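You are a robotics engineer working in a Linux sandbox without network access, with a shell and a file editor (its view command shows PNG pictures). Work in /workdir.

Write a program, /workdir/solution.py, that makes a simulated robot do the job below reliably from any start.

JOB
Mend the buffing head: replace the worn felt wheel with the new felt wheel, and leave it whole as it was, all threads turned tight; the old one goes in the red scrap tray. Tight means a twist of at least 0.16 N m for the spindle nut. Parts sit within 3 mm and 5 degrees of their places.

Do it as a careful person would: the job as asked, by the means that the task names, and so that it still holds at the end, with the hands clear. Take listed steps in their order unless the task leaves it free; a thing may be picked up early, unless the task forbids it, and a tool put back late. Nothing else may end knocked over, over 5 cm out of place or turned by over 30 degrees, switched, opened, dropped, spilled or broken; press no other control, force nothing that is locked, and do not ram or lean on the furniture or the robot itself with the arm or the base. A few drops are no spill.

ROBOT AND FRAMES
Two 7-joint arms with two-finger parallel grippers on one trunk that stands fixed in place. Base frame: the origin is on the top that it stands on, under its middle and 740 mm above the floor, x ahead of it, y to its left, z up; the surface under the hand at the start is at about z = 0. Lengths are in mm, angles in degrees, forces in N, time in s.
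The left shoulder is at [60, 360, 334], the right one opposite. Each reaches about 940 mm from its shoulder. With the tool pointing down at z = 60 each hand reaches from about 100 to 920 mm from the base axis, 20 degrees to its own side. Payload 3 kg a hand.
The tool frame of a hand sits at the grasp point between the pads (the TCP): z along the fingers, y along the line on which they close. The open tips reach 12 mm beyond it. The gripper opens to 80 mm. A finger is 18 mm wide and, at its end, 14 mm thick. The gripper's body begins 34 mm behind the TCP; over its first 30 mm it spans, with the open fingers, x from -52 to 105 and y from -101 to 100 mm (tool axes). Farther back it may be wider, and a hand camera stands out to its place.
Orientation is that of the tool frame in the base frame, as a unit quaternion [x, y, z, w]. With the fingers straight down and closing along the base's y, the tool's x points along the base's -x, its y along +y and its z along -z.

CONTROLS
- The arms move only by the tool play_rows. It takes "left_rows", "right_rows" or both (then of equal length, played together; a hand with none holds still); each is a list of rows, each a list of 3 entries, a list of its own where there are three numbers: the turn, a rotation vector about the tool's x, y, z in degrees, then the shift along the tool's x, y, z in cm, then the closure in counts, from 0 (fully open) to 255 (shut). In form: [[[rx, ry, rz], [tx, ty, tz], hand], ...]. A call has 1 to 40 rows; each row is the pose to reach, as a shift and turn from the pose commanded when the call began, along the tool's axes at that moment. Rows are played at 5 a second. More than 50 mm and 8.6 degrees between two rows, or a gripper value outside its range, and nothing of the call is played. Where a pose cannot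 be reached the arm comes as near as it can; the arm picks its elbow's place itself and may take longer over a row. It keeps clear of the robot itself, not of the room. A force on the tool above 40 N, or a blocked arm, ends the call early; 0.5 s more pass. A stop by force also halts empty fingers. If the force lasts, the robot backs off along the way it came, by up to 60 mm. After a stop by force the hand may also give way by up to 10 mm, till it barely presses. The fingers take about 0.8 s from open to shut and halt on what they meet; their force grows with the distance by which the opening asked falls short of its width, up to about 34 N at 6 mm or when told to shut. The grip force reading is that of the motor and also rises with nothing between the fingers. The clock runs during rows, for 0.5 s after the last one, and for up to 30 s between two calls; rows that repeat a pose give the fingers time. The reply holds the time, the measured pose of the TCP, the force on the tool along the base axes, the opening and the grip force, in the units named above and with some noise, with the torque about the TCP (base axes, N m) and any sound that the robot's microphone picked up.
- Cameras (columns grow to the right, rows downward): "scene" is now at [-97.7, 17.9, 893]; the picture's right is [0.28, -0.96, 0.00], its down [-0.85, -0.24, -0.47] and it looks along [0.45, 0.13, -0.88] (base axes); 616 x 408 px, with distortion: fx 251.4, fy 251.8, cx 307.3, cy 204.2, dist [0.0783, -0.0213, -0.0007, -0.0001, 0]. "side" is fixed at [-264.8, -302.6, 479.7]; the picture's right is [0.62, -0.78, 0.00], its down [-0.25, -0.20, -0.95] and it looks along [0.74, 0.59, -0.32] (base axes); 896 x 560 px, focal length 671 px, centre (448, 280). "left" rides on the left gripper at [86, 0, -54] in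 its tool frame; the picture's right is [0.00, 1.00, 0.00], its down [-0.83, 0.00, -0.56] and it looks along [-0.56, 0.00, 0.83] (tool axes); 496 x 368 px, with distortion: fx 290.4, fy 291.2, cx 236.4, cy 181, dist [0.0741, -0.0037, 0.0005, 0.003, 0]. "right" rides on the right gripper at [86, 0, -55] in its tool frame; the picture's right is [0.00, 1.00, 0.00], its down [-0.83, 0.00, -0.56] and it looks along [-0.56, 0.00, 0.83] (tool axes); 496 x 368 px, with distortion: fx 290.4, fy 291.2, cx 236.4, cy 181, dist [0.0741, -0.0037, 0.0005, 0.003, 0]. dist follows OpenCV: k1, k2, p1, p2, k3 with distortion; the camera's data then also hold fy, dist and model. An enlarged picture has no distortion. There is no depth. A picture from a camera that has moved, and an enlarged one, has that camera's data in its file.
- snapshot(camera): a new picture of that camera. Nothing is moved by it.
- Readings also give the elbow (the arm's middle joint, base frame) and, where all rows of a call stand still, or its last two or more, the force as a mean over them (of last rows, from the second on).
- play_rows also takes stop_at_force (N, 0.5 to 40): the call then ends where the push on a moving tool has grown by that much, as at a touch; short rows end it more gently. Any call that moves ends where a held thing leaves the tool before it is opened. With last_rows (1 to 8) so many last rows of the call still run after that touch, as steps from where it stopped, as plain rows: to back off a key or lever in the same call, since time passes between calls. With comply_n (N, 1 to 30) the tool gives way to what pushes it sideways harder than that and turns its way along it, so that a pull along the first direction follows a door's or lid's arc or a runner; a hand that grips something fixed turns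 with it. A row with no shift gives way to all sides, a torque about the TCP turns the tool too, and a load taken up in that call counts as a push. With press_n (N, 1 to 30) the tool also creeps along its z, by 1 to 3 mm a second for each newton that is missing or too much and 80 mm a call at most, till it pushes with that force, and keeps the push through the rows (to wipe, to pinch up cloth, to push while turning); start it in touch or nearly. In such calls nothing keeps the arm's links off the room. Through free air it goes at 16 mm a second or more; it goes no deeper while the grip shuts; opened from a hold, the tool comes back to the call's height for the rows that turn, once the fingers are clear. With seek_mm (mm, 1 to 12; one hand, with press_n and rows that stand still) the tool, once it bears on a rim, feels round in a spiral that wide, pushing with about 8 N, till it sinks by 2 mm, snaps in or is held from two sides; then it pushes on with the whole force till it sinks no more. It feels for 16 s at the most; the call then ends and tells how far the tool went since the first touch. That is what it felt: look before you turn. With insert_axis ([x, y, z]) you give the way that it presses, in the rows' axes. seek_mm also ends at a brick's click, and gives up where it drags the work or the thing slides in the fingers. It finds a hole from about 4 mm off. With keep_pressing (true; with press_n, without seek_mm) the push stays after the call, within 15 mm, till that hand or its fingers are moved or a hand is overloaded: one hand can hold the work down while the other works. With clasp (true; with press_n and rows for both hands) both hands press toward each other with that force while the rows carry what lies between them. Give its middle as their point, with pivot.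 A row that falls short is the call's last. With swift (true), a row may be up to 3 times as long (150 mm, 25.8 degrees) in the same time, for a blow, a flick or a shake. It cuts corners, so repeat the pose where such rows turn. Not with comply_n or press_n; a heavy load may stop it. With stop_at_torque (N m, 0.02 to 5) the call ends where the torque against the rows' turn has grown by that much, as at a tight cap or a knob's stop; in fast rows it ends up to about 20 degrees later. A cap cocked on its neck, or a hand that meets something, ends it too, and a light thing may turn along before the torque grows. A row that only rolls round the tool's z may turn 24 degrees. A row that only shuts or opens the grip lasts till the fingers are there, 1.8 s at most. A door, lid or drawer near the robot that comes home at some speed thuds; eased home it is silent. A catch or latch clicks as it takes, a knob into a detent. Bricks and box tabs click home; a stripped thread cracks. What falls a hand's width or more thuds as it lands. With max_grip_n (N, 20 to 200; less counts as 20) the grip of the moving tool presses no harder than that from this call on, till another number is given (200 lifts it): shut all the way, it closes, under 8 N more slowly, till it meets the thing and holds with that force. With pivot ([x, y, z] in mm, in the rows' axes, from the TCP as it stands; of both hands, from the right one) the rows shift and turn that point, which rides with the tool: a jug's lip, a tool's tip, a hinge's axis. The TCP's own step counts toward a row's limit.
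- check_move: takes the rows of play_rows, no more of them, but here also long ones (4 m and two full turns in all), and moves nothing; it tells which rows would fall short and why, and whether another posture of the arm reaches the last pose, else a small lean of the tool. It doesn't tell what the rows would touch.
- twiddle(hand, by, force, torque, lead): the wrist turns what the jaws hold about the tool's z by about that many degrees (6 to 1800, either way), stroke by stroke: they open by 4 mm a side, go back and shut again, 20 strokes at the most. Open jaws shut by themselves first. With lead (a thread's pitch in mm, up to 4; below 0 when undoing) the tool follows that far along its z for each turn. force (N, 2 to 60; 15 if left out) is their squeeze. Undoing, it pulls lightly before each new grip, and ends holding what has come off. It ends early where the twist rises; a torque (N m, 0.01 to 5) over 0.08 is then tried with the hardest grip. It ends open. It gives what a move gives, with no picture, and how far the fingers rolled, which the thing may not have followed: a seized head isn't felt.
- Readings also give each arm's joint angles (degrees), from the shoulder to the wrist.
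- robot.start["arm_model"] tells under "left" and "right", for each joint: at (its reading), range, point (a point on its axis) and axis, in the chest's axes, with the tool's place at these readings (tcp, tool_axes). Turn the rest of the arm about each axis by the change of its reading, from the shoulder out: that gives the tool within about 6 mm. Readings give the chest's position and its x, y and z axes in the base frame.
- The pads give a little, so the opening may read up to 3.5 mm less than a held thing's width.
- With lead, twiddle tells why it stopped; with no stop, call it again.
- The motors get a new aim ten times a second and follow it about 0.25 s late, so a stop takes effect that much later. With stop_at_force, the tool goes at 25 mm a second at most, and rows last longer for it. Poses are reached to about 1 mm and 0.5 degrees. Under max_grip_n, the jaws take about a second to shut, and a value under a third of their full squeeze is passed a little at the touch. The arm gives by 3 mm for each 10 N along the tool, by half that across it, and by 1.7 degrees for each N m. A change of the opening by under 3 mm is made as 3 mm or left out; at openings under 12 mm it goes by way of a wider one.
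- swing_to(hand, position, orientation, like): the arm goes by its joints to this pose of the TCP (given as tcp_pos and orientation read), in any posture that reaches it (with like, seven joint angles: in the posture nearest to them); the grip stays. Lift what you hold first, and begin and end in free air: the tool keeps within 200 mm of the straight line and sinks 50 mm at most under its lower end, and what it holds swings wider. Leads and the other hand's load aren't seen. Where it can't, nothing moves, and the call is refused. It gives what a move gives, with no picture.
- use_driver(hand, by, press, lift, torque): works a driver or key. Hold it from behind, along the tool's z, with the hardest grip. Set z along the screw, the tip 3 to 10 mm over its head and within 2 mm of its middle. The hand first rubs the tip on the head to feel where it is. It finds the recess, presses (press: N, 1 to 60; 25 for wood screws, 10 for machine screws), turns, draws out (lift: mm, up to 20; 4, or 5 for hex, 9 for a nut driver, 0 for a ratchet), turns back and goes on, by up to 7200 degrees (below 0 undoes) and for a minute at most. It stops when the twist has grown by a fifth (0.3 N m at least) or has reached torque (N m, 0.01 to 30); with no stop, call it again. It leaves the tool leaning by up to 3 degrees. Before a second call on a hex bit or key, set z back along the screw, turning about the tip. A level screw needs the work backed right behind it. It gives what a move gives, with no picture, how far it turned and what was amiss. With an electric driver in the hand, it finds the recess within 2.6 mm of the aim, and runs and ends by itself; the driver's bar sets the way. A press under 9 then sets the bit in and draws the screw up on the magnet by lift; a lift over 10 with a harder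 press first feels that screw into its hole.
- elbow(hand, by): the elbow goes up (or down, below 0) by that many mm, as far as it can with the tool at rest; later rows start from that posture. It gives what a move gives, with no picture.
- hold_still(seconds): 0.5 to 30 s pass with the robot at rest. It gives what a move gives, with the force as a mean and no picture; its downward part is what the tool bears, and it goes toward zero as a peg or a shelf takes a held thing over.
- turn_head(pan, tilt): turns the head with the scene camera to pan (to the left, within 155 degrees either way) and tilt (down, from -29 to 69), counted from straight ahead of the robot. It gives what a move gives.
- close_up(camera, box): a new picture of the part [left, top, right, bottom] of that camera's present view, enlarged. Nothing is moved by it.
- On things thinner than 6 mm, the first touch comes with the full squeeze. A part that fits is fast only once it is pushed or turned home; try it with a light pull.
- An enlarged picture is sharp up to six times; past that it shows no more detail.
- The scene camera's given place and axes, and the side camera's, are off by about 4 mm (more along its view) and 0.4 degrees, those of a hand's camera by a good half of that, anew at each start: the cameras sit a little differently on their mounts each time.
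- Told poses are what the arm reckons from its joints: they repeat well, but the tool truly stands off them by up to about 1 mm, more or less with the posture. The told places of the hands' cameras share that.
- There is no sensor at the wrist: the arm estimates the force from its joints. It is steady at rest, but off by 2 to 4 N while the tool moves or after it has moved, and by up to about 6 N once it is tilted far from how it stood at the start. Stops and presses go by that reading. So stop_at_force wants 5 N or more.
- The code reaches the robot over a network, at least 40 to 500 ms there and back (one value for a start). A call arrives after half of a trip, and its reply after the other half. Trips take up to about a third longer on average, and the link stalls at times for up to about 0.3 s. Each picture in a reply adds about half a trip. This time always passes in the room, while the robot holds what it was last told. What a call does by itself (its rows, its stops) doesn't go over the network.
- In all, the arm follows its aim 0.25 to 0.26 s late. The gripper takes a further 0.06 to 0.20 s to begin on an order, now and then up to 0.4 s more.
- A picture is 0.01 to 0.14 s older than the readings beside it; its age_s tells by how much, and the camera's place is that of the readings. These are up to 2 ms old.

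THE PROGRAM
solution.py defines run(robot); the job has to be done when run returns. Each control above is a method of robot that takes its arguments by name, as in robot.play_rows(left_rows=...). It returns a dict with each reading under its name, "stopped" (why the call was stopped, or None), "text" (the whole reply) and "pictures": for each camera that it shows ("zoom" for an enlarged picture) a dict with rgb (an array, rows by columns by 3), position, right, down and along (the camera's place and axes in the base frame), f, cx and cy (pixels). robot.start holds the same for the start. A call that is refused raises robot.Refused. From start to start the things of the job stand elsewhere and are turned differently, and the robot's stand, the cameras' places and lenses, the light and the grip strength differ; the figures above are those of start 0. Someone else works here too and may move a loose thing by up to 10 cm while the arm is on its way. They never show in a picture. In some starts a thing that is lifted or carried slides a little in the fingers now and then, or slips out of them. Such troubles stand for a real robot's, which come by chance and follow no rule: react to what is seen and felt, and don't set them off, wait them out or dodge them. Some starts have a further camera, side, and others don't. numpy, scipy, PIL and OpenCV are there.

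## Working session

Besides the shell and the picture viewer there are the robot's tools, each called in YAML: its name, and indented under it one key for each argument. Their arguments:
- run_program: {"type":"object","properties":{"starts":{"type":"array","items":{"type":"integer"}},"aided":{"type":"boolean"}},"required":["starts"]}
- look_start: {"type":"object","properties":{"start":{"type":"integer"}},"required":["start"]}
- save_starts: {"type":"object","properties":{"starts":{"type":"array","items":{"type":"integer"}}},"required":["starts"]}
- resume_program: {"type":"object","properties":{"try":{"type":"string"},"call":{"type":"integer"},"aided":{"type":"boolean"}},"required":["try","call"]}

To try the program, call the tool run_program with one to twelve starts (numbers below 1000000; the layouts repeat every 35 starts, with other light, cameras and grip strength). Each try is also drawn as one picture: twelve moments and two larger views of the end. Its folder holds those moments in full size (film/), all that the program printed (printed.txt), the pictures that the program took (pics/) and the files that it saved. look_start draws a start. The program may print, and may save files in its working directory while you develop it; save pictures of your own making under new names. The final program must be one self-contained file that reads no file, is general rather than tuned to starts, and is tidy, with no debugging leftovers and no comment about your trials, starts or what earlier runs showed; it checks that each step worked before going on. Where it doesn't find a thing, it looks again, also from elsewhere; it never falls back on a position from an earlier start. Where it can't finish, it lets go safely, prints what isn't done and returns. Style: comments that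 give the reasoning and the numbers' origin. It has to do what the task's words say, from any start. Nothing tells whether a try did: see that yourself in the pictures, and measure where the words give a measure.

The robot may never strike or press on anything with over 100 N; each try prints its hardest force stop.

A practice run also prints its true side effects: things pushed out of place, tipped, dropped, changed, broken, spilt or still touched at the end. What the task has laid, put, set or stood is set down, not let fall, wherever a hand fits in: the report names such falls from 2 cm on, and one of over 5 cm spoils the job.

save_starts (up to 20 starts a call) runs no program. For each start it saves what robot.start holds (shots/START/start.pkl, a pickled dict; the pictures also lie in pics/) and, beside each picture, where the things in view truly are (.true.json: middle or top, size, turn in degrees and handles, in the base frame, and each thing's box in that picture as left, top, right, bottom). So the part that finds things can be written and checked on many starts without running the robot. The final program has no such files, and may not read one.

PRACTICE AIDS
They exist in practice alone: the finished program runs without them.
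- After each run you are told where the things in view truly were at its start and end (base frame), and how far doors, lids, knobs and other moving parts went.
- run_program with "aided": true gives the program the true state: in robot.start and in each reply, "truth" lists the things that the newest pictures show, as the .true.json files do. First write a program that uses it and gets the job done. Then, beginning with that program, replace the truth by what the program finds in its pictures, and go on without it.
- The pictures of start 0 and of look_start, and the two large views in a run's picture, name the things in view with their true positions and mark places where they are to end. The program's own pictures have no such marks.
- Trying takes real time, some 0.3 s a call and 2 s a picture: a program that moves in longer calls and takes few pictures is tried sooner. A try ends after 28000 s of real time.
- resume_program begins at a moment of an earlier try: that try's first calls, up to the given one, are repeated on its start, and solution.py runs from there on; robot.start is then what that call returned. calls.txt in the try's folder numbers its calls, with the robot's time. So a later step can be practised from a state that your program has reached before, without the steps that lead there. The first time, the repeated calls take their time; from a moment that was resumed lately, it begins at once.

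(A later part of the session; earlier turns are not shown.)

run_program:
  starts: [247,536,572,608,644,680,716,789,825,864,900,936]
  aided: true

```text
start 247: the program ran to its end; ended at 1123 s after 410 calls; force stops 4, the hardest at 40 N; side effects: none; picture: runs/019_start247/film.png
truly, at the start (base frame, mm): new felt wheel middle [430.0, 29.0, 10.0], turned 131.0 degrees; spacer collar middle [365.0, 210.0, 126.0], turned -90.0 degrees; cotton mop middle [365.0, 210.0, 143.0], turned -90.0 degrees; clamping flange middle [365.0, 210.0, 157.0], turned -90.0 degrees; spindle nut middle [365.0, 210.0, 169.0], turned -90.0 degrees; worn felt wheel middle [365.0, 210.0, 108.0], turned -90.0 degrees; red scrap tray top [314.0, 439.0, 4.0], turned -95.0 degrees; buffing head leaflet middle [606.0, 95.0, 133.0], turned -89.0 degrees; red scrap tray middle [314.0, 439.0, 15.0], turned -95.0 degrees
truly, at the end (base frame, mm): new felt wheel middle [365.0, 210.0, 108.0], turned 143.0 degrees; spacer collar middle [365.0, 210.0, 126.0], turned -40.0 degrees; cotton mop middle [365.0, 210.0, 143.0], turned -103.0 degrees; clamping flange middle [365.0, 210.0, 157.0], turned -90.0 degrees; spindle nut middle [365.0, 210.0, 169.0], turned -71.0 degrees; worn felt wheel middle [326.0, 438.0, 14.0], turned -62.0 degrees; red scrap tray top [314.0, 439.0, 4.0], turned -95.0 degrees; sunglasses leaflet middle [629.0, -480.0, 133.0], turned -90.0 degrees; red scrap tray middle [314.0, 439.0, 15.0], turned -95.0 degrees; lens rest middle [355.0, -680.0, 12.0], turned -90.0 degrees; black sunglass front middle [355.0, -265.0, 24.0], turned -90.0 degrees; brown sunglass front middle [429.0, -265.0, 24.0], turned -90.0 degrees
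FORCED DROP spindle nut at [320.0, 146.9, 215.0] call 35
spindle nut: it has left the jaws; trying again
FORCED DROP spacer collar at [399.4, 321.8, 215.4] call 227
spacer collar: it has left the jaws; trying again
FORCED DROP spacer collar at [417.7, 94.5, 215.0] call 246
spacer collar: it has left the jaws; trying again
spacer collar: it has left the jaws; trying again
The new wheel is on, the nut is tight and the worn wheel lies in the tray.
END t=1123 calls=410

start 536: the program ran to its end; ended at 840 s after 311 calls; force stops 0; side effects: none; picture: runs/019_start536/film.png
truly, at the start (base frame, mm): new felt wheel middle [352.0, 33.0, 10.0], turned -46.0 degrees; spacer collar middle [365.0, 210.0, 126.0], turned -90.0 degrees; cotton mop middle [365.0, 210.0, 143.0], turned -90.0 degrees; clamping flange middle [365.0, 210.0, 157.0], turned -90.0 degrees; spindle nut middle [365.0, 210.0, 169.0], turned -90.0 degrees; worn felt wheel middle [365.0, 210.0, 108.0], turned -90.0 degrees; red scrap tray top [369.0, 454.0, 4.0], turned -71.0 degrees; buffing head leaflet middle [588.0, 333.0, 133.0], turned -92.0 degrees; red scrap tray middle [369.0, 454.0, 15.0], turned -71.0 degrees
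truly, at the end (base frame, mm): new felt wheel middle [365.0, 210.0, 108.0], turned -23.0 degrees; spacer collar middle [365.0, 210.0, 126.0], turned -90.0 degrees; cotton mop middle [365.0, 210.0, 143.0], turned -90.0 degrees; clamping flange middle [365.0, 210.0, 157.0], turned -44.0 degrees; spindle nut middle [365.0, 210.0, 169.0], turned 89.0 degrees; worn felt wheel middle [371.0, 455.0, 14.0], turned -47.0 degrees; red scrap tray top [369.0, 454.0, 4.0], turned -71.0 degrees; sunglasses leaflet middle [629.0, -480.0, 133.0], turned -90.0 degrees; red scrap tray middle [369.0, 454.0, 15.0], turned -71.0 degrees; buffing head leaflet middle [588.0, 333.0, 133.0], turned -92.0 degrees; lens rest middle [355.0, -680.0, 12.0], turned -90.0 degrees; black sunglass front middle [355.0, -265.0, 24.0], turned -90.0 degrees; brown sunglass front middle [429.0, -265.0, 24.0], turned -90.0 degrees
FORCED DROP spindle nut at [272.3, 157.2, 215.1] call 34
spindle nut: it has left the jaws; trying again
FORCED DROP clamping flange at [428.3, 122.3, 215.3] call 53
clamping flange: it has left the jaws; trying again
FORCED DROP spindle nut at [283.1, 173.0, 214.7] call 251
spindle nut: it has left the jaws; trying again
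The new wheel is on, the nut is tight and the worn wheel lies in the tray.
END t=840 calls=311

start 572: the program ran to its end; ended at 1089 s after 403 calls; force stops 0; side effects: none; picture: runs/019_start572/film.png
truly, at the start (base frame, mm): new felt wheel middle [358.0, 83.0, 10.0], turned -39.0 degrees; spacer collar middle [365.0, 210.0, 126.0], turned -90.0 degrees; cotton mop middle [365.0, 210.0, 143.0], turned -90.0 degrees; clamping flange middle [365.0, 210.0, 157.0], turned -90.0 degrees; spindle nut middle [365.0, 210.0, 169.0], turned -90.0 degrees; worn felt wheel middle [365.0, 210.0, 108.0], turned -90.0 degrees; red scrap tray top [337.0, 400.0, 4.0], turned -68.0 degrees; buffing head leaflet middle [572.0, 255.0, 133.0], turned -83.0 degrees; red scrap tray middle [337.0, 400.0, 15.0], turned -68.0 degrees
truly, at the end (base frame, mm): new felt wheel middle [365.0, 210.0, 108.0], turned 22.0 degrees; spacer collar middle [365.0, 210.0, 126.0], turned -77.0 degrees; cotton mop middle [365.0, 210.0, 143.0], turned -95.0 degrees; clamping flange middle [365.0, 210.0, 157.0], turned 4.0 degrees; spindle nut middle [365.0, 210.0, 169.0], turned 111.0 degrees; worn felt wheel middle [349.0, 403.0, 14.0], turned -55.0 degrees; red scrap tray top [337.0, 400.0, 4.0], turned -68.0 degrees; sunglasses leaflet middle [629.0, -480.0, 133.0], turned -90.0 degrees; red scrap tray middle [337.0, 400.0, 15.0], turned -68.0 degrees; buffing head leaflet middle [572.0, 255.0, 133.0], turned -83.0 degrees; lens rest middle [355.0, -680.0, 12.0], turned -90.0 degrees; black sunglass front middle [355.0, -265.0, 24.0], turned -90.0 degrees; brown sunglass front middle [429.0, -265.0, 24.0], turned -90.0 degrees
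FORCED DROP spindle nut at [272.1, 157.3, 215.2] call 35
spindle nut: it has left the jaws; trying again
FORCED DROP clamping flange at [262.2, 151.2, 214.7] call 77
clamping flange: it has left the jaws; trying again
FORCED DROP clamping flange at [343.1, 135.2, 215.0] call 236
clamping flange: it has left the jaws; trying again
clamping flange: it has left the jaws; trying again
The new wheel is on, the nut is tight and the worn wheel lies in the tray.
END t=1088 calls=403

start 608: the program ran to its end; ended at 932 s after 364 calls; force stops 0; side effects: none; picture: runs/019_start608/film.png
truly, at the start (base frame, mm): new felt wheel middle [258.0, 49.0, 10.0], turned 144.0 degrees; spacer collar middle [365.0, 210.0, 126.0], turned -90.0 degrees; cotton mop middle [365.0, 210.0, 143.0], turned -90.0 degrees; clamping flange middle [365.0, 210.0, 157.0], turned -90.0 degrees; spindle nut middle [365.0, 210.0, 169.0], turned -90.0 degrees; worn felt wheel middle [365.0, 210.0, 108.0], turned -90.0 degrees; red scrap tray top [384.0, 393.0, 4.0], turned -100.0 degrees; buffing head leaflet middle [601.0, 285.0, 133.0], turned -84.0 degrees; red scrap tray middle [384.0, 393.0, 15.0], turned -100.0 degrees; brown sunglass front middle [429.0, -265.0, 24.0], turned -90.0 degrees
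truly, at the end (base frame, mm): new felt wheel middle [365.0, 210.0, 108.0], turned -128.0 degrees; spacer collar middle [365.0, 210.0, 126.0], turned 177.0 degrees; cotton mop middle [365.0, 210.0, 143.0], turned -91.0 degrees; clamping flange middle [365.0, 210.0, 157.0], turned -91.0 degrees; spindle nut middle [365.0, 210.0, 169.0], turned 175.0 degrees; worn felt wheel middle [386.0, 393.0, 14.0], turned -74.0 degrees; red scrap tray top [384.0, 393.0, 4.0], turned -100.0 degrees; sunglasses leaflet middle [629.0, -480.0, 133.0], turned -90.0 degrees; red scrap tray middle [384.0, 393.0, 15.0], turned -100.0 degrees; buffing head leaflet middle [601.0, 285.0, 133.0], turned -84.0 degrees; lens rest middle [355.0, -680.0, 12.0], turned -90.0 degrees; black sunglass front middle [355.0, -265.0, 24.0], turned -90.0 degrees; brown sunglass front middle [429.0, -265.0, 24.0], turned -90.0 degrees
FORCED DROP spacer collar at [295.9, 126.4, 215.0] call 148
spacer collar: it has left the jaws; trying again
FORCED DROP spacer collar at [311.0, 158.5, 215.0] call 191
spacer collar: it has left the jaws; trying again
spacer collar: it is nowhere to be seen; trying again
The new wheel is on, the nut is tight and the worn wheel lies in the tray.
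END t=932 calls=364

start 644: the program ran to its end; ended at 1077 s after 387 calls; force stops 1, the hardest at 40 N; side effects: none; picture: runs/019_start644/film.png
truly, at the start (base frame, mm): new felt wheel middle [303.0, 4.0, 10.0], turned 34.0 degrees; spacer collar middle [365.0, 210.0, 126.0], turned -90.0 degrees; cotton mop middle [365.0, 210.0, 143.0], turned -90.0 degrees; clamping flange middle [365.0, 210.0, 157.0], turned -90.0 degrees; spindle nut middle [365.0, 210.0, 169.0], turned -90.0 degrees; worn felt wheel middle [365.0, 210.0, 108.0], turned -90.0 degrees; red scrap tray top [314.0, 407.0, 4.0], turned -80.0 degrees; buffing head leaflet middle [552.0, 139.0, 133.0], turned -101.0 degrees; red scrap tray middle [314.0, 407.0, 15.0], turned -80.0 degrees
truly, at the end (base frame, mm): new felt wheel middle [365.0, 210.0, 108.0], turned -150.0 degrees; spacer collar middle [365.0, 210.0, 126.0], turned -90.0 degrees; cotton mop middle [365.0, 210.0, 143.0], turned -75.0 degrees; clamping flange middle [365.0, 210.0, 157.0], turned -104.0 degrees; spindle nut middle [365.0, 210.0, 169.0], turned -164.0 degrees; worn felt wheel middle [326.0, 408.0, 14.0], turned -54.0 degrees; red scrap tray top [314.0, 407.0, 4.0], turned -80.0 degrees; sunglasses leaflet middle [629.0, -480.0, 133.0], turned -90.0 degrees; red scrap tray middle [314.0, 407.0, 15.0], turned -80.0 degrees; lens rest middle [355.0, -680.0, 12.0], turned -90.0 degrees; black sunglass front middle [355.0, -265.0, 24.0], turned -90.0 degrees; brown sunglass front middle [429.0, -265.0, 24.0], turned -90.0 degrees
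FORCED DROP new felt wheel at [335.8, 106.7, 215.3] call 120
new felt wheel: it has left the jaws; trying again
FORCED DROP new felt wheel at [338.0, 125.8, 215.2] call 140
new felt wheel: it has left the jaws; trying again
FORCED DROP new felt wheel at [319.1, 119.8, 215.4] call 211
new felt wheel: it has left the jaws; trying again
new felt wheel: the hand didn't get where it was sent; trying again
The new wheel is on, the nut is tight and the worn wheel lies in the tray.
END t=1077 calls=387

start 680: the program ran to its end; ended at 766 s after 289 calls; force stops 0; side effects: none; picture: runs/019_start680/film.png
truly, at the start (base frame, mm): new felt wheel middle [301.0, 86.0, 10.0], turned -136.0 degrees; spacer collar middle [365.0, 210.0, 126.0], turned -90.0 degrees; cotton mop middle [365.0, 210.0, 143.0], turned -90.0 degrees; clamping flange middle [365.0, 210.0, 157.0], turned -90.0 degrees; spindle nut middle [365.0, 210.0, 169.0], turned -90.0 degrees; worn felt wheel middle [365.0, 210.0, 108.0], turned -90.0 degrees; red scrap tray top [364.0, 399.0, 4.0], turned -105.0 degrees; buffing head leaflet middle [601.0, 292.0, 133.0], turned -83.0 degrees
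truly, at the end (base frame, mm): new felt wheel middle [365.0, 210.0, 108.0], turned -111.0 degrees; spacer collar middle [365.0, 210.0, 126.0], turned -12.0 degrees; cotton mop middle [365.0, 210.0, 143.0], turned -148.0 degrees; clamping flange middle [365.0, 210.0, 157.0], turned -91.0 degrees; spindle nut middle [365.0, 210.0, 169.0], turned 173.0 degrees; worn felt wheel middle [375.0, 397.0, 14.0], turned -72.0 degrees; red scrap tray top [364.0, 399.0, 4.0], turned -105.0 degrees; sunglasses leaflet middle [629.0, -480.0, 133.0], turned -90.0 degrees; red scrap tray middle [364.0, 399.0, 15.0], turned -105.0 degrees; buffing head leaflet middle [601.0, 292.0, 133.0], turned -83.0 degrees; lens rest middle [355.0, -680.0, 12.0], turned -90.0 degrees; black sunglass front middle [355.0, -265.0, 24.0], turned -90.0 degrees; brown sunglass front middle [429.0, -265.0, 24.0], turned -90.0 degrees
FORCED DROP spacer collar at [297.4, 112.8, 215.1] call 149
spacer collar: it has left the jaws; trying again
FORCED DROP cotton mop at [312.6, 187.2, 215.1] call 191
cotton mop: it has left the jaws; trying again
The new wheel is on, the nut is tight and the worn wheel lies in the tray.
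END t=766 calls=289

start 716: the program ran to its end; ended at 1053 s after 378 calls; force stops 0; side effects: none; picture: runs/019_start716/film.png
truly, at the start (base frame, mm): new felt wheel middle [327.0, 69.0, 10.0], turned 103.0 degrees; spacer collar middle [365.0, 210.0, 126.0], turned -90.0 degrees; cotton mop middle [365.0, 210.0, 143.0], turned -90.0 degrees; clamping flange middle [365.0, 210.0, 157.0], turned -90.0 degrees; spindle nut middle [365.0, 210.0, 169.0], turned -90.0 degrees; worn felt wheel middle [365.0, 210.0, 108.0], turned -90.0 degrees; red scrap tray top [355.0, 417.0, 4.0], turned -82.0 degrees; buffing head leaflet middle [581.0, 252.0, 133.0], turned -101.0 degrees
truly, at the end (base frame, mm): new felt wheel middle [365.0, 210.0, 108.0], turned -160.0 degrees; spacer collar middle [365.0, 210.0, 126.0], turned -91.0 degrees; cotton mop middle [365.0, 210.0, 143.0], turned -174.0 degrees; clamping flange middle [365.0, 210.0, 157.0], turned -73.0 degrees; spindle nut middle [365.0, 210.0, 169.0], turned 176.0 degrees; worn felt wheel middle [367.0, 420.0, 14.0], turned -53.0 degrees; red scrap tray top [355.0, 417.0, 4.0], turned -82.0 degrees; sunglasses leaflet middle [629.0, -480.0, 133.0], turned -90.0 degrees; red scrap tray middle [355.0, 417.0, 15.0], turned -82.0 degrees; buffing head leaflet middle [595.0, 258.0, 133.0], turned -98.0 degrees; lens rest middle [355.0, -680.0, 12.0], turned -90.0 degrees; black sunglass front middle [355.0, -265.0, 24.0], turned -90.0 degrees; brown sunglass front middle [429.0, -265.0, 24.0], turned -90.0 degrees
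FORCED DROP clamping flange at [390.9, 134.7, 215.0] call 51
clamping flange: it has left the jaws; trying again
FORCED DROP cotton mop at [400.5, 138.9, 214.8] call 68
cotton mop: it has left the jaws; trying again
FORCED DROP new felt wheel at [342.6, 119.6, 214.9] call 211
new felt wheel: it has left the jaws; trying again
The new wheel is on, the nut is tight and the worn wheel lies in the tray.
END t=1052 calls=378

start 789: the program ran to its end; ended at 466 s after 191 calls; force stops 0; side effects: buff worn was dropped, not set down; picture: runs/019_start789/film.png
truly, at the start (base frame, mm): new felt wheel middle [310.0, 66.0, 10.0], turned 135.0 degrees; spacer collar middle [365.0, 210.0, 126.0], turned -90.0 degrees; cotton mop middle [365.0, 210.0, 143.0], turned -90.0 degrees; clamping flange middle [365.0, 210.0, 157.0], turned -90.0 degrees; spindle nut middle [365.0, 210.0, 169.0], turned -90.0 degrees; worn felt wheel middle [365.0, 210.0, 108.0], turned -90.0 degrees; red scrap tray top [370.0, 423.0, 4.0], turned -60.0 degrees; buffing head leaflet middle [588.0, 240.0, 133.0], turned -89.0 degrees; red scrap tray middle [370.0, 423.0, 15.0], turned -60.0 degrees
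truly, at the end (base frame, mm): new felt wheel middle [310.0, 66.0, 10.0], turned 135.0 degrees; spacer collar middle [181.0, 11.0, 8.0], turned -135.0 degrees; cotton mop middle [372.0, -59.0, 9.0], turned -109.0 degrees; clamping flange middle [217.0, 141.0, 5.0], turned -64.0 degrees; spindle nut middle [398.0, 81.0, 8.0], turned -114.0 degrees; worn felt wheel middle [410.0, 323.0, 10.0], turned -71.0 degrees; red scrap tray top [370.0, 423.0, 4.0], turned -60.0 degrees; sunglasses leaflet middle [629.0, -480.0, 133.0], turned -90.0 degrees; red scrap tray middle [370.0, 423.0, 15.0], turned -60.0 degrees; lens rest middle [355.0, -680.0, 12.0], turned -90.0 degrees; black sunglass front middle [355.0, -265.0, 24.0], turned -90.0 degrees; brown sunglass front middle [429.0, -265.0, 24.0], turned -90.0 degrees; buffing head leaflet middle [588.0, 240.0, 133.0], turned -89.0 degrees
FORCED DROP spindle nut at [397.4, 79.3, 214.8] call 35
spindle nut: it has left the jaws; trying again
FORCED DROP clamping flange at [312.1, 183.0, 215.2] call 52
clamping flange: it has left the jaws; trying again
FORCED DROP worn felt wheel at [400.2, 306.8, 214.9] call 106
worn felt wheel: it has left the jaws; trying again
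Stopped at the worn felt wheel: no hand gets at it.
Not done: scrap the worn felt wheel; fit the new felt wheel; fit the spacer collar; fit the cotton mop; fit the clamping flange; fit the spindle nut; check on the worn felt wheel.
END t=466 calls=191

start 825: the program ran to its end; ended at 926 s after 313 calls; force stops 0; side effects: none; picture: runs/019_start825/film.png
truly, at the start (base frame, mm): new felt wheel middle [258.0, 92.0, 10.0], turned 155.0 degrees; spacer collar middle [365.0, 210.0, 126.0], turned -90.0 degrees; cotton mop middle [365.0, 210.0, 143.0], turned -90.0 degrees; clamping flange middle [365.0, 210.0, 157.0], turned -90.0 degrees; spindle nut middle [365.0, 210.0, 169.0], turned -90.0 degrees; worn felt wheel middle [365.0, 210.0, 108.0], turned -90.0 degrees; red scrap tray top [368.0, 428.0, 4.0], turned -80.0 degrees; buffing head leaflet middle [573.0, 129.0, 133.0], turned -95.0 degrees; red scrap tray middle [368.0, 428.0, 15.0], turned -80.0 degrees
truly, at the end (base frame, mm): new felt wheel middle [365.0, 210.0, 108.0], turned -76.0 degrees; spacer collar middle [365.0, 210.0, 126.0], turned -76.0 degrees; cotton mop middle [365.0, 210.0, 143.0], turned -90.0 degrees; clamping flange middle [365.0, 210.0, 157.0], turned -97.0 degrees; spindle nut middle [365.0, 210.0, 169.0], turned -10.0 degrees; worn felt wheel middle [370.0, 428.0, 14.0], turned -56.0 degrees; red scrap tray top [368.0, 428.0, 4.0], turned -80.0 degrees; sunglasses leaflet middle [629.0, -480.0, 133.0], turned -90.0 degrees; red scrap tray middle [368.0, 428.0, 15.0], turned -80.0 degrees; lens rest middle [355.0, -680.0, 12.0], turned -90.0 degrees; black sunglass front middle [355.0, -265.0, 24.0], turned -90.0 degrees; brown sunglass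 front middle [429.0, -265.0, 24.0], turned -90.0 degrees
FORCED DROP new felt wheel at [327.2, 165.8, 214.8] call 120
new felt wheel: it has left the jaws; trying again
FORCED DROP new felt wheel at [305.1, 146.7, 214.9] call 140
new felt wheel: it has left the jaws; trying again
new felt wheel: it has tipped in the jaws; trying again
FORCED DROP new felt wheel at [267.8, 136.7, 215.1] call 179
The new wheel is on, the nut is tight and the worn wheel lies in the tray.
END t=926 calls=313

start 864: the program ran to its end; ended at 499 s after 202 calls; force stops 0; side effects: none; picture: runs/019_start864/film.png
truly, at the start (base frame, mm): new felt wheel middle [263.0, 58.0, 10.0], turned -138.0 degrees; spacer collar middle [365.0, 210.0, 126.0], turned -90.0 degrees; cotton mop middle [365.0, 210.0, 143.0], turned -90.0 degrees; clamping flange middle [365.0, 210.0, 157.0], turned -90.0 degrees; spindle nut middle [365.0, 210.0, 169.0], turned -90.0 degrees; worn felt wheel middle [365.0, 210.0, 108.0], turned -90.0 degrees; red scrap tray top [287.0, 384.0, 4.0], turned -115.0 degrees; buffing head leaflet middle [558.0, 291.0, 133.0], turned -78.0 degrees
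truly, at the end (base frame, mm): new felt wheel middle [365.0, 210.0, 108.0], turned -101.0 degrees; spacer collar middle [414.0, 153.0, 16.0], turned -97.0 degrees; cotton mop middle [396.0, -12.0, 9.0], turned -115.0 degrees; clamping flange middle [538.0, -117.0, 5.0], turned 161.0 degrees; spindle nut middle [373.0, 119.0, 8.0], turned 78.0 degrees; worn felt wheel middle [298.0, 381.0, 14.0], turned -74.0 degrees; red scrap tray top [286.0, 384.0, 4.0], turned -115.0 degrees; sunglasses leaflet middle [629.0, -480.0, 133.0], turned -90.0 degrees; buffing head leaflet middle [558.0, 291.0, 133.0], turned -78.0 degrees; red scrap tray middle [286.0, 384.0, 15.0], turned -115.0 degrees; lens rest middle [355.0, -680.0, 12.0], turned -90.0 degrees; black sunglass front middle [355.0, -265.0, 24.0], turned -90.0 degrees; brown sunglass front middle [429.0, -265.0, 24.0], turned -90.0 degrees
FORCED DROP spindle nut at [377.9, 148.1, 215.1] call 35
spindle nut: it has left the jaws; trying again
FORCED DROP clamping flange at [400.0, 143.2, 215.1] call 52
clamping flange: it has left the jaws; trying again
FORCED DROP spacer collar at [417.2, 153.6, 254.6] call 103
spacer collar: it has left the jaws; trying again
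Stopped at the spacer collar: no hand gets at it.
Not done: fit the spacer collar; fit the cotton mop; fit the clamping flange; fit the spindle nut; check on the worn felt wheel.
END t=499 calls=202

start 900: the program ran to its end; ended at 955 s after 361 calls; force stops 0; side effects: none; picture: runs/019_start900/film.png
truly, at the start (base frame, mm): new felt wheel middle [213.0, -53.0, 10.0], turned 28.0 degrees; spacer collar middle [365.0, 210.0, 126.0], turned -90.0 degrees; cotton mop middle [365.0, 210.0, 143.0], turned -90.0 degrees; clamping flange middle [365.0, 210.0, 157.0], turned -90.0 degrees; spindle nut middle [365.0, 210.0, 169.0], turned -90.0 degrees; worn felt wheel middle [365.0, 210.0, 108.0], turned -90.0 degrees; red scrap tray top [324.0, 429.0, 4.0], turned -111.0 degrees; buffing head leaflet middle [574.0, 246.0, 133.0], turned -77.0 degrees
truly, at the end (base frame, mm): new felt wheel middle [365.0, 210.0, 108.0], turned 72.0 degrees; spacer collar middle [365.0, 210.0, 126.0], turned -16.0 degrees; cotton mop middle [365.0, 210.0, 143.0], turned -63.0 degrees; clamping flange middle [365.0, 210.0, 157.0], turned -44.0 degrees; spindle nut middle [365.0, 210.0, 169.0], turned 174.0 degrees; worn felt wheel middle [336.0, 425.0, 14.0], turned -80.0 degrees; red scrap tray top [324.0, 429.0, 4.0], turned -111.0 degrees; sunglasses leaflet middle [629.0, -480.0, 133.0], turned -90.0 degrees; red scrap tray middle [324.0, 429.0, 15.0], turned -111.0 degrees; buffing head leaflet middle [574.0, 246.0, 133.0], turned -77.0 degrees; lens rest middle [355.0, -680.0, 12.0], turned -90.0 degrees; black sunglass front middle [355.0, -265.0, 24.0], turned -90.0 degrees; brown sunglass front middle [429.0, -265.0, 24.0], turned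 -90.0 degrees
FORCED DROP spacer collar at [416.8, 147.8, 255.7] call 85
spacer collar: it has left the jaws; trying again
spacer collar: the hand didn't get where it was sent; trying again
FORCED DROP clamping flange at [288.7, 172.9, 215.0] call 258
clamping flange: it has left the jaws; trying again
FORCED DROP clamping flange at [284.7, 188.1, 215.0] call 279
clamping flange: it has left the jaws; trying again
The new wheel is on, the nut is tight and the worn wheel lies in the tray.
END t=955 calls=361

start 936: the program ran to its end; ended at 669 s after 283 calls; force stops 0; side effects: none; picture: runs/019_start936/film.png
truly, at the start (base frame, mm): new felt wheel middle [347.0, 92.0, 10.0], turned -33.0 degrees; spacer collar middle [365.0, 210.0, 126.0], turned -90.0 degrees; cotton mop middle [365.0, 210.0, 143.0], turned -90.0 degrees; clamping flange middle [365.0, 210.0, 157.0], turned -90.0 degrees; spindle nut middle [365.0, 210.0, 169.0], turned -90.0 degrees; worn felt wheel middle [365.0, 210.0, 108.0], turned -90.0 degrees; red scrap tray top [370.0, 414.0, 4.0], turned -83.0 degrees; buffing head leaflet middle [574.0, 230.0, 133.0], turned -94.0 degrees
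truly, at the end (base frame, mm): new felt wheel middle [365.0, 210.0, 108.0], turned 8.0 degrees; spacer collar middle [417.0, 123.0, 8.0], turned -108.0 degrees; cotton mop middle [253.0, 12.0, 9.0], turned -89.0 degrees; clamping flange middle [373.0, -35.0, 5.0], turned -106.0 degrees; spindle nut middle [228.0, 156.0, 8.0], turned 152.0 degrees; worn felt wheel middle [372.0, 414.0, 14.0], turned -53.0 degrees; red scrap tray top [370.0, 414.0, 4.0], turned -83.0 degrees; sunglasses leaflet middle [629.0, -480.0, 133.0], turned -90.0 degrees; red scrap tray middle [370.0, 414.0, 15.0], turned -83.0 degrees; lens rest middle [355.0, -680.0, 12.0], turned -90.0 degrees; black sunglass front middle [355.0, -265.0, 24.0], turned -90.0 degrees; brown sunglass front middle [429.0, -265.0, 24.0], turned -90.0 degrees; buffing head leaflet middle [574.0, 230.0, 133.0], turned -94.0 degrees
FORCED DROP spacer collar at [423.5, 117.2, 300.0] call 85
spacer collar: it has left the jaws; trying again
FORCED DROP new felt wheel at [352.2, 121.8, 215.0] call 123
new felt wheel: it has left the jaws; trying again
FORCED DROP new felt wheel at [357.8, 129.6, 215.2] call 208
new felt wheel: it has left the jaws; trying again
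Stopped at the spacer collar: no hand gets at it.
Not done: fit the spacer collar; fit the cotton mop; fit the clamping flange; fit the spindle nut; check on the worn felt wheel.
END t=669 calls=283
```

```bash
cd /workdir && grep -n -B14 -A3 'STOP.*40\|STOP.*above\|STOP.*overload\|STOP.*block' runs/019_start247/log.txt | cut -c1-220 | head -120; grep STOP runs/019_start247/log.txt | cut -c1-100 | sed 's/#[0-9]*//' | sed 's/[0-9.]\+/N/g' | sort | uniq -c
```

```text
70-   #58 look: tray [[312.2, 429.1], 85.24] {'new': [429.2, 28.8, 0.0], 'nut': None}
71-   #58 STRAY nut 0.90 at [310.3, 129.9, 7.5] axis [0.0, 0.0, 1.0] free False | truth ([312.0, 133.0, 13.0], 24)
72-#58 t=284 look_from ['left', [349.3, 129.9]]
73-   #59   l move [349.3, 129.9, 330.0] -> err [0.6, -0.5, 0.5] yaw 0.4 lean 34.8 F [-1.1, 2.4, 0.2] w 80.0  [-5, -14, 32, 130, 21, 94, 20]
74-   #60 look: tray [[312.2, 429.1], 85.24] {'new': [429.2, 28.1, 0.0], 'nut': None}
75-   #61 STRAY nut 0.95 at [312.0, 131.0, 7.5] axis [0.0, 0.0, 1.0] free False | truth ([312.0, 133.0, 13.0], 24)
76-#61 t=290 drag ['nut', [312.0, 131.0, 7.5]]
77-   #62 choose ['left', 20, 0] -> [[312.0, 131.0, 23.0], -87.26]
78-   #64   l move [312.1, 129.9, 215.0] -> err [-0.5, 0.1, -0.7] yaw -87.3 lean 20.0 F [0.4, 0.0, 0.3] w 0.0  [13, -20, 36, 154, -1, 58, -41]
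79-   #65   l move [312.1, 129.9, 89.4] -> err [0.7, -0.3, 0.8] yaw -87.2 lean 20.0 F [-1.5, 1.7, 0.5] w 0.0  
80-   #66   l move [312.1, 129.9, 49.4] -> err [-0.5, 0.1, -0.7] yaw -87.1 lean 20.2 F [-0.7, 0.3, 0.0] w 0.0  
81-      #67 STOP stopped in row 8 (left hand): the force on the tool changed by as much as was asked; the commanded pose now lies on the row's line, as far along as th
82-   #67   l move [312.1, 129.9, 21.4] -> err [0.9, 0.2, 12.4] yaw -87.1 lean 20.1 F [-0.3, -0.5, 0.5] w 0.0 SHORT 
83-   #68   l move [313.0, 130.1, 31.8] -> err [-0.5, -0.3, 1.8] yaw -87.2 lean 20.1 F [-1.0, 0.5, 4.9] w 0.0  [8, 19, 33, 152, -45, 36, -4]
84:      #69 STOP stopped in row 3 (left hand): the force on the tool passed its limit at 40 N (the readings are from after the stop); the commanded pose is now the mea
85-   #69   l move [292.5, 95.2, 33.6] -> err [18.4, 31.9, -0.7] yaw -87.2 lean 20.0 F [-0.6, -0.1, -1.6] w 0.0 SHORT 
86-   #70   l move [310.9, 127.1, 215.0] -> err [0.2, 0.2, 1.0] yaw -87.2 lean 19.9 F [-0.2, 1.2, -0.1] w 0.0  
87-#71 t=313 search ['nut']
88-   #72 look: tray [[312.2, 429.1], 85.24] {'new': [427.2, 29.2, 0.0], 'nut': [305.8, 126.3, 0.0]}
89-   #72 STRAY nut 0.85 at [305.9, 124.3, 7.5] axis [0.0, 0.0, 1.0] free False | truth ([307.0, 129.0, 12.0], 18)
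90-#72 t=313 look_from ['left', [344.8, 126.3]]
91-   #73   l move [344.8, 126.3, 330.0] -> err [-0.1, -0.5, 0.5] yaw 0.4 lean 34.9 F [0.9, 0.9, -0.2] w 80.0  [-8, -15, 36, 130, 22, 95, 20]
92-   #74 look: tray [[312.2, 429.1], 85.24] {'new': [429.1, 28.4, 0.0], 'nut': [306.5, 126.7, 0.0]}
93-   #75 STRAY nut 1.00 at [305.0, 126.7, 7.5] axis [0.0, 0.0, 1.0] free False | truth ([307.0, 129.0, 12.0], 18)
94-#75 t=318 drag ['nut', [305.0, 126.7, 7.5]]
95-   #76 choose ['left', 20, 0] -> [[305.0, 126.7, 23.0], -88.6]
96-   #78   l move [305.0, 125.7, 215.0] -> err [0.0, -0.4, -0.9] yaw -88.7 lean 20.0 F [-0.2, 0.4, 0.6] w 0.0  [10, -22, 40, 154, 1, 58, -43]
97-   #79   l move [305.0, 125.7, 89.4] -> err [0.3, -0.9, 0.4] yaw -88.5 lean 20.0 F [-1.8, 0.7, -1.1] w 0.0  
98-   #80   l move [305.0, 125.7, 49.4] -> err [-0.3, 0.3, 0.2] yaw -88.6 lean 19.9 F [-0.2, 0.5, 0.0] w 0.0  
99-      #81 STOP stopped in row 8 (left hand): the force on the tool changed by as much as was asked; the commanded pose now lies on the row's line, as far along as th
100-   #81   l move [305.0, 125.7, 21.4] -> err [0.3, -0.7, 10.7] yaw -88.6 lean 19.9 F [-1.1, 0.6, 0.6] w 0.0 SHORT 
101-   #82   l move [305.3, 125.0, 30.1] -> err [-0.1, 0.2, 2.0] yaw -88.6 lean 19.7 F [1.5, 0.8, 5.5] w 0.0  [7, 20, 35, 152, -47, 36, -3]
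102:      #83 STOP stopped in row 3 (left hand): the force on the tool passed its limit at 40 N (the readings are from after the stop); the commanded pose is now the mea
103-   #83   l move [285.2, 90.6, 32.1] -> err [17.4, 30.5, -0.7] yaw -88.7 lean 19.7 F [-2.1, 0.5, -1.7] w 0.0 SHORT 
104-   #84   l move [302.6, 121.1, 215.0] -> err [-0.9, -0.2, 0.8] yaw -88.7 lean 19.6 F [-2.0, 1.1, -2.6] w 0.0  
105-#85 t=341 search ['nut']
106-   #86 look: tray [[312.2, 429.1], 85.24] {'new': [426.2, 29.8, 0.0], 'nut': [300.2, 123.3, 0.0]}
107-   #86 STRAY nut 0.87 at [300.4, 122.4, 7.5] axis [0.0, 0.0, 1.0] free False | truth ([302.0, 127.0, 12.0], 17)
108-#86 t=341 look_from ['left', [339.2, 123.3]]
109-   #87   l move [339.2, 123.3, 330.0] -> err [0.5, -0.3, -0.6] yaw 0.3 lean 35.0 F [0.5, 2.4, -0.1] w 80.0  [-8, -16, 36, 131, 23, 95, 20]
110-   #88 look: tray [[312.2, 429.1], 85.24] {'new': [429.1, 28.1, 0.0], 'nut': [301.5, 124.3, 0.0]}
111-   #89 STRAY nut 1.01 at [302.0, 124.0, 7.5] axis [0.0, 0.0, 1.0] free False | truth ([302.0, 127.0, 12.0], 17)
112-#89 t=346 drag ['nut', [302.0, 124.0, 7.5]]
113-   #90 choose ['left', 20, 0] -> [[302.0, 124.0, 23.0], -89.28]
114-   #92   l move [302.1, 122.9, 215.0] -> err [0.3, 0.9, 0.5] yaw -89.2 lean 20.3 F [-2.0, 0.0, 0.2] w 0.0  [10, -22, 42, 154, 1, 58, -43]
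115-   #93   l move [302.1, 122.9, 89.4] -> err [-0.8, -0.7, -0.5] yaw -89.5 lean 20.1 F [-2.2, 0.2, -1.1] w 0.0  
116-   #94   l move [302.1, 122.9, 49.4] -> err [0.0, -0.0, 0.1] yaw -89.4 lean 20.0 F [-1.5, 0.4, -0.3] w 0.0  
117-      #95 STOP stopped in row 8 (left hand): the force on the tool changed by as much as was asked; the commanded pose now lies on the row's line, as far along as th
118-   #95   l move [302.1, 122.9, 21.4] -> err [0.8, 0.3, 10.4] yaw -89.4 lean 20.0 F [-0.5, 0.3, 0.2] w 0.0 SHORT 
119-   #96   l move [302.9, 123.2, 29.8] -> err [0.2, 0.1, 2.0] yaw -89.5 lean 19.9 F [-1.6, 2.4, 7.6] w 0.0  [4, 21, 38, 152, -49, 37, -2]
120:      #97 STOP stopped in row 3 (left hand): the force on the tool passed its limit at 40 N (the readings are from after the stop); the commanded pose is now the mea
121-   #97   l move [283.1, 88.7, 31.8] -> err [18.1, 32.0, -0.1] yaw -89.4 lean 19.9 F [-1.3, 0.9, -0.3] w 0.0 SHORT 
122-   #98   l move [301.2, 120.7, 215.0] -> err [0.1, 0.2, 0.0] yaw -89.6 lean 19.8 F [-0.9, 0.6, -1.3] w 0.0  
123-#99 t=368 search ['nut']
--
125-   #100 STRAY nut 0.88 at [299.5, 120.4, 7.5] axis [0.0, 0.0, 1.0] free False | truth ([301.0, 125.0, 12.0], 16)
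126-#100 t=368 look_from ['left', [339.0, 122.0]]
127-      #101 TEXT left hand out of reach, approached as far as the arm can: row 1
128-   #102   l move [339.0, 122.0, 330.0] -> err [0.0, 0.0, 0.0] yaw 0.1 lean 34.9 F [-0.2, 1.6, 1.0] w 80.0  [-1, -14, 30, 131, 22, 94, 21]
129-   #103 look: tray [[312.2, 429.1], 85.24] {'new': [429.1, 28.4, 0.0], 'nut': [300.5, 122.5, 0.0]}
130-   #104 STRAY nut 0.99 at [301.0, 122.7, 7.5] axis [0.0, 0.0, 1.0] free False | truth ([301.0, 125.0, 12.0], 16)
131-#104 t=375 drag ['nut', [301.0, 122.7, 7.5]]
132-   #105 choose ['left', 20, 0] -> [[301.0, 122.7, 23.0], -89.56]
133-   #107   l move [301.0, 121.6, 215.0] -> err [-0.4, -0.5, -0.5] yaw -90.0 lean 20.0 F [0.1, 0.9, -0.1] w 0.0  [17, -20, 34, 154, -2, 58, -40]
134-   #108   l move [301.0, 121.6, 89.4] -> err [1.2, 0.9, 0.2] yaw -89.7 lean 20.0 F [-1.1, 0.6, -0.9] w 0.0  
135-   #109   l move [301.0, 121.6, 49.4] -> err [-1.1, -0.4, 0.3] yaw -89.8 lean 19.9 F [-0.3, 1.3, 0.3] w 0.0  
136-      #110 STOP stopped in row 9 (left hand): the force on the tool changed by as much as was asked; the commanded pose now lies on the row's line, as far along as th
137-   #110   l move [301.0, 121.6, 21.4] -> err [0.1, -0.3, 10.2] yaw -89.7 lean 20.0 F [0.6, -0.1, 0.1] w 0.0 SHORT 
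138-   #111   l move [301.1, 121.3, 29.6] -> err [-0.1, 0.0, 2.0] yaw -89.7 lean 20.0 F [-1.1, 1.9, 7.0] w 0.0  [12, 19, 31, 152, -45, 35, -4]
139:      #112 STOP stopped in row 5 (left hand): the force on the tool passed its limit at 40 N (the readings are from after the stop); the commanded pose is now the mea
140-   #112   l move [281.0, 86.7, 31.6] -> err [13.8, 24.0, -1.9] yaw -89.8 lean 20.0 F [-0.1, 0.5, -2.3] w 0.0 SHORT 
141-   #113   l move [294.8, 110.7, 215.0] -> err [-0.8, 0.5, 0.7] yaw -89.8 lean 20.0 F [0.3, -0.1, -1.8] w 0.0  
142-#114 t=398 search ['nut']
      1        STOP it has come off its thread and is still held
      6        STOP stopped in row N (left hand): the force on the tool changed by as much as was asked
      1        STOP stopped in row N (left hand): the force on the tool changed by as much as was asked;
      4        STOP stopped in row N (left hand): the force on the tool changed by as much as was asked; 
      1        STOP stopped in row N (left hand): the force on the tool passed its limit at N N (the re
      3        STOP stopped in row N (left hand): the force on the tool passed its limit at N N (the rea
      1        STOP stopped in row N (left hand): the held thing left the tool; the commanded pose is no
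      3        STOP stopped in row N (right hand): the force on the tool changed by as much as was aske
      1        STOP stopped in row N (right hand): the force on the tool changed by as much as was asked
      1        STOP the twist at the wrist rose to the torque asked for
```

```bash
cd /workdir && f(){ grep -v 'look: \|row 1$' runs/019_start$1/log.txt | cut -c1-190; }; f 716 | grep -v ' move ' | sed -n 1,110p
```

```text
#0 t=0 look_from ['left', [400, 330]]
#3 t=7 look_from ['right', [330, -40]]
#7 t=15 take_off ['nut']
   #8 choose ['right', 0, 77.6] -> [[365.2, 209.6, 134.0], 61.81]
   #11 FIT nut dof2 from [365.2, 209.6, 177.0] -> [364.2, 209.3, 177.0] pitch 0.0 contrast 0.65 shows True | truth ([365.0, 210.0, 169.0], 0)
#11 t=21 unscrew [[364.2, 209.3, 162.0]]
   #14 twiddle {'by': -1800, 'lead': -1.25} {'stopped': None, 't': 101.2, 'fingers rolled': -941.0, 'strokes': 7} tcp [364.9, 210.2, 180.1] w 48.2 J [12, 44, 58, 102, -44, 59, -194]
   #19 FIT nut dof1 from [364.2, 209.3, 184.8] -> [364.2, 209.3, 180.2] pitch 0.0 contrast 0.53 shows True | truth ([365.0, 210.0, 172.0], 0)
   #22 twiddle {'by': -1800, 'lead': -1.25} {'stopped': None, 't': 184.2, 'fingers rolled': -940.0, 'strokes': 6} tcp [365.1, 210.0, 182.5] w 47.7 J [16, 40, 54, 103, -38, 57, -197]
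   #27 FIT nut dof1 from [364.2, 209.3, 184.8] -> [364.2, 209.3, 183.4] pitch 0.0 contrast 0.54 shows True | truth ([365.0, 210.0, 176.0], 0)
      #30 STOP it has come off its thread and is still held
   #30 twiddle {'by': -1800, 'lead': -1.25} {'stopped': 'it has come off its thread and is still held', 't': 223.0, 'fingers rolled': -400.0, 'strokes': 3} tcp [364.7, 210.0, 187.6] w 30.9 J
#30 t=223 slide [205.0, 3]
#31 t=225 park ['nut', 0, 'right', 0]
   #32 choose ['right', 0, 51.6] -> [[228.0, 156.0, 0.0], 56.96]
#37 t=237 set_down ['nut', [228.0, 156.0, 0.0], 0]
      #39 STOP stopped in row 10 (right hand): the force on the tool changed by as much as was asked; the commanded pose now lies on the row's line, as far along as 
#42 t=247 take_off ['flange']
   #45 FIT flange dof1 from [364.2, 209.3, 174.2] -> [364.2, 209.3, 161.7] pitch 0.0 contrast 0.69 shows True | truth ([365.0, 210.0, 157.0], 0)
   #48 grip w 39.1 F [-0.4, 1.2, -1.8] tcp [364.2, 208.8, 166.0]
#48 t=257 slide [205.0, 3]
#49 t=259 park ['flange', 0, 'right', 0]
   #50 choose ['right', 0, 60] -> [[444.0, -12.0, 0.0], 42.18]
FORCED DROP clamping flange at [390.9, 134.7, 215.0] call 51
      #52 TEXT heard: thud
clamping flange: it has left the jaws; trying again
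#52 t=264 free_hand ['flange']
#55 t=266 take_off ['flange']
#55 t=266 search ['flange']
   #56 STRAY flange 1.02 at [392.3, 48.9, 4.8] axis [0.0, 0.0, 1.0] free True | truth ([392.0, 49.0, 5.0], 0)
#56 t=266 look_from ['right', [430.3, 48.3]]
   #59 STRAY flange 1.02 at [392.0, 48.0, 4.8] axis [0.0, 0.0, 1.0] free True | truth ([392.0, 49.0, 5.0], 0)
#59 t=272 take_off ['mop']
   #62 FIT mop dof1 from [364.2, 209.3, 173.8] -> [364.2, 209.3, 153.2] pitch 0.0 contrast 0.66 shows True | truth ([365.0, 210.0, 143.0], 0)
   #65 grip w 57.3 F [0.0, -0.8, -1.4] tcp [364.1, 209.4, 148.4]
#65 t=285 slide [205.0, 3]
#66 t=288 park ['mop', 0, 'right', 0]
   #67 choose ['right', 0, 77.6] -> [[492.0, -36.0, 0.0], 51.87]
FORCED DROP cotton mop at [400.5, 138.9, 214.8] call 68
      #69 TEXT heard: thud
cotton mop: it has left the jaws; trying again
#69 t=293 free_hand ['mop']
#72 t=295 take_off ['mop']
   #75 FIT mop dof1 from [364.2, 209.3, 173.8] -> [364.2, 209.3, 162.4] pitch 0.0 contrast 0.38 shows False | truth ([420.0, 78.0, 14.0], 169)
#75 t=299 search ['mop']
   #76 STRAY mop 0.31 at [420.5, 95.6, 28.8] axis [0.3, 1.0, 0.0] free False | truth ([420.0, 78.0, 14.0], 169)
#76 t=299 look_from ['left', [330, 120]]
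   #79 STRAY mop 0.77 at [416.7, 77.4, 22.2] axis [-0.2, 0.4, 0.9] free False | truth ([420.0, 78.0, 14.0], 169)
#79 t=310 look_from ['right', [455.7, 77.4]]
   #84 STRAY mop 0.88 at [419.9, 77.5, 9.0] axis [0.0, 0.0, 1.0] free False | truth ([420.0, 78.0, 14.0], 169)
#84 t=320 drag ['mop', [419.9, 77.5, 9.0]]
   #84 choose ['left', 20, 0] -> None
   #86 choose ['left', 40, 0] -> [[419.9, 77.5, 26.0], -128.13]
      #91 STOP stopped in row 8 (left hand): the force on the tool changed by as much as was asked; the commanded pose now lies on the row's line, as far along as th
#95 t=348 search ['mop']
   #96 STRAY mop 0.88 at [441.2, 43.7, 22.2] axis [-0.3, -0.4, 0.9] free False | truth ([439.0, 44.0, 14.0], 169)
#96 t=348 look_from ['right', [479.2, 44.2]]
   #100 STRAY mop 0.89 at [440.3, 44.1, 9.0] axis [0.0, 0.0, 1.0] free False | truth ([439.0, 44.0, 14.0], 169)
#100 t=360 drag ['mop', [440.3, 44.1, 9.0]]
   #100 choose ['left', 20, 0] -> None
   #100 choose ['left', 40, 0] -> None
   #100 choose ['left', 55, 0] -> None
   #100 choose ['left', 0, 0] -> None
   #100 choose ['right', 20, 0] -> None
   #101 choose ['right', 0, 0] -> [[440.3, 44.1, 26.0], 76.73]
      #106 STOP stopped in row 7 (right hand): the force on the tool changed by as much as was asked; the commanded pose now lies on the row's line, as far along as t
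#110 t=383 search ['mop']
   #111 STRAY mop 0.91 at [456.7, 9.0, 22.2] axis [-0.5, 0.0, 0.9] free False | truth ([457.0, 13.0, 14.0], 169)
#111 t=383 look_from ['right', [496.0, 13.5]]
   #114 STRAY mop 0.92 at [458.6, 13.7, 22.2] axis [-0.2, 0.4, 0.9] free False | truth ([457.0, 13.0, 14.0], 169)
#114 t=388 drag ['mop', [458.6, 13.7, 22.2]]
   #114 choose ['left', 20, 0] -> None
   #114 choose ['left', 40, 0] -> None
   #114 choose ['left', 55, 0] -> None
   #116 choose ['left', 0, 0] -> [[458.6, 13.7, 26.0], 49.01]
      #121 STOP stopped in row 6 (left hand): the force on the tool changed by as much as was asked; the commanded pose now lies on the row's line, as far along as th
#125 t=416 search ['mop']
   #126 STRAY mop 0.93 at [488.8, -8.7, 22.2] axis [-0.5, 0.0, 0.9] free False | truth ([491.0, -7.0, 14.0], 170)
#126 t=416 look_from ['right', [500.0, -6.2]]
   #130 STRAY mop 0.93 at [492.2, -5.7, 22.2] axis [0.3, 0.4, 0.9] free False | truth ([491.0, -7.0, 14.0], 170)
#130 t=425 drag ['mop', [492.2, -5.7, 22.2]]
   #132 choose ['left', 20, 0] -> [[492.2, -5.7, 26.0], -130.24]
      #137 STOP stopped in row 7 (left hand): the force on the tool changed by as much as was asked; the commanded pose now lies on the row's line, as far along as th
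#141 t=453 search ['mop']
   #142 STRAY mop 0.89 at [527.1, -24.2, 22.2] axis [-0.3, -0.4, 0.9] free False | truth ([525.0, -25.0, 14.0], 170)
#142 t=453 look_from ['right', [500.0, -25.8]]
   #146 STRAY mop 0.95 at [525.1, -25.1, 9.0] axis [0.0, 0.0, 1.0] free False | truth ([525.0, -25.0, 14.0], 170)
#146 t=463 drag ['mop', [525.1, -25.1, 9.0]]
   #148 choose ['left', 20, 0] -> [[525.1, -25.1, 26.0], -54.62]
      #153 STOP stopped in row 7 (left hand): the force on the tool changed by as much as was asked; the commanded pose now lies on the row's line, as far along as th
#157 t=493 search ['mop']
   #158 STRAY mop 0.92 at [532.2, -22.9, 22.2] axis [-0.3, -0.4, 0.9] free False | truth 
#158 t=493 look_from ['right', [500.0, -23.3]]
   #163 STRAY mop 0.97 at [531.0, -25.0, 9.0] axis [0.0, 0.0, 1.0] free True | truth 
#163 t=504 take_off ['collar']
   #165 choose ['left', 38.0, 76] -> [[364.2, 209.3, 98.0], -26.36]
   #168 FIT collar dof2 from [364.2, 209.3, 134.0] -> [365.5, 209.8, 134.0] pitch 0.0 contrast 0.73 shows True | truth 
   #171 grip w 23.1 F [0.3, 0.7, 2.8] tcp [367.8, 209.0, 134.2]
#171 t=523 slide [205.0, 3]
#172 t=527 park ['collar', 38.0, 'left', 38.0]
   #173 choose ['left', 38.0, 44] -> [[204.0, 12.0, 0.0], -67.53]
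#176 t=532 set_down ['collar', [204.0, 12.0, 0.0], 38.0]
      #178 STOP stopped in row 10 (left hand): the force on the tool changed by as much as was asked; the commanded pose now lies on the row's line, as far along as t
#181 t=542 take_off ['worn']
   #184 FIT worn dof1 from [365.5, 209.8, 157.8] -> [365.5, 209.8, 119.0] pitch 0.0 contrast 0.58 shows True | truth 
   #187 grip w 55.2 F [1.4, 0.3, 1.7] tcp [367.2, 209.2, 114.6]
#187 t=556 slide [205.0, 3]
#188 t=560 scrap []
   #189 choose ['left', 28.0, 76] -> [[358.4, 402.3, 7.0], 8.08]
   #193 choose ['left', 28.0, 76] -> [[364.9, 419.4, 7.0], 11.02]
```

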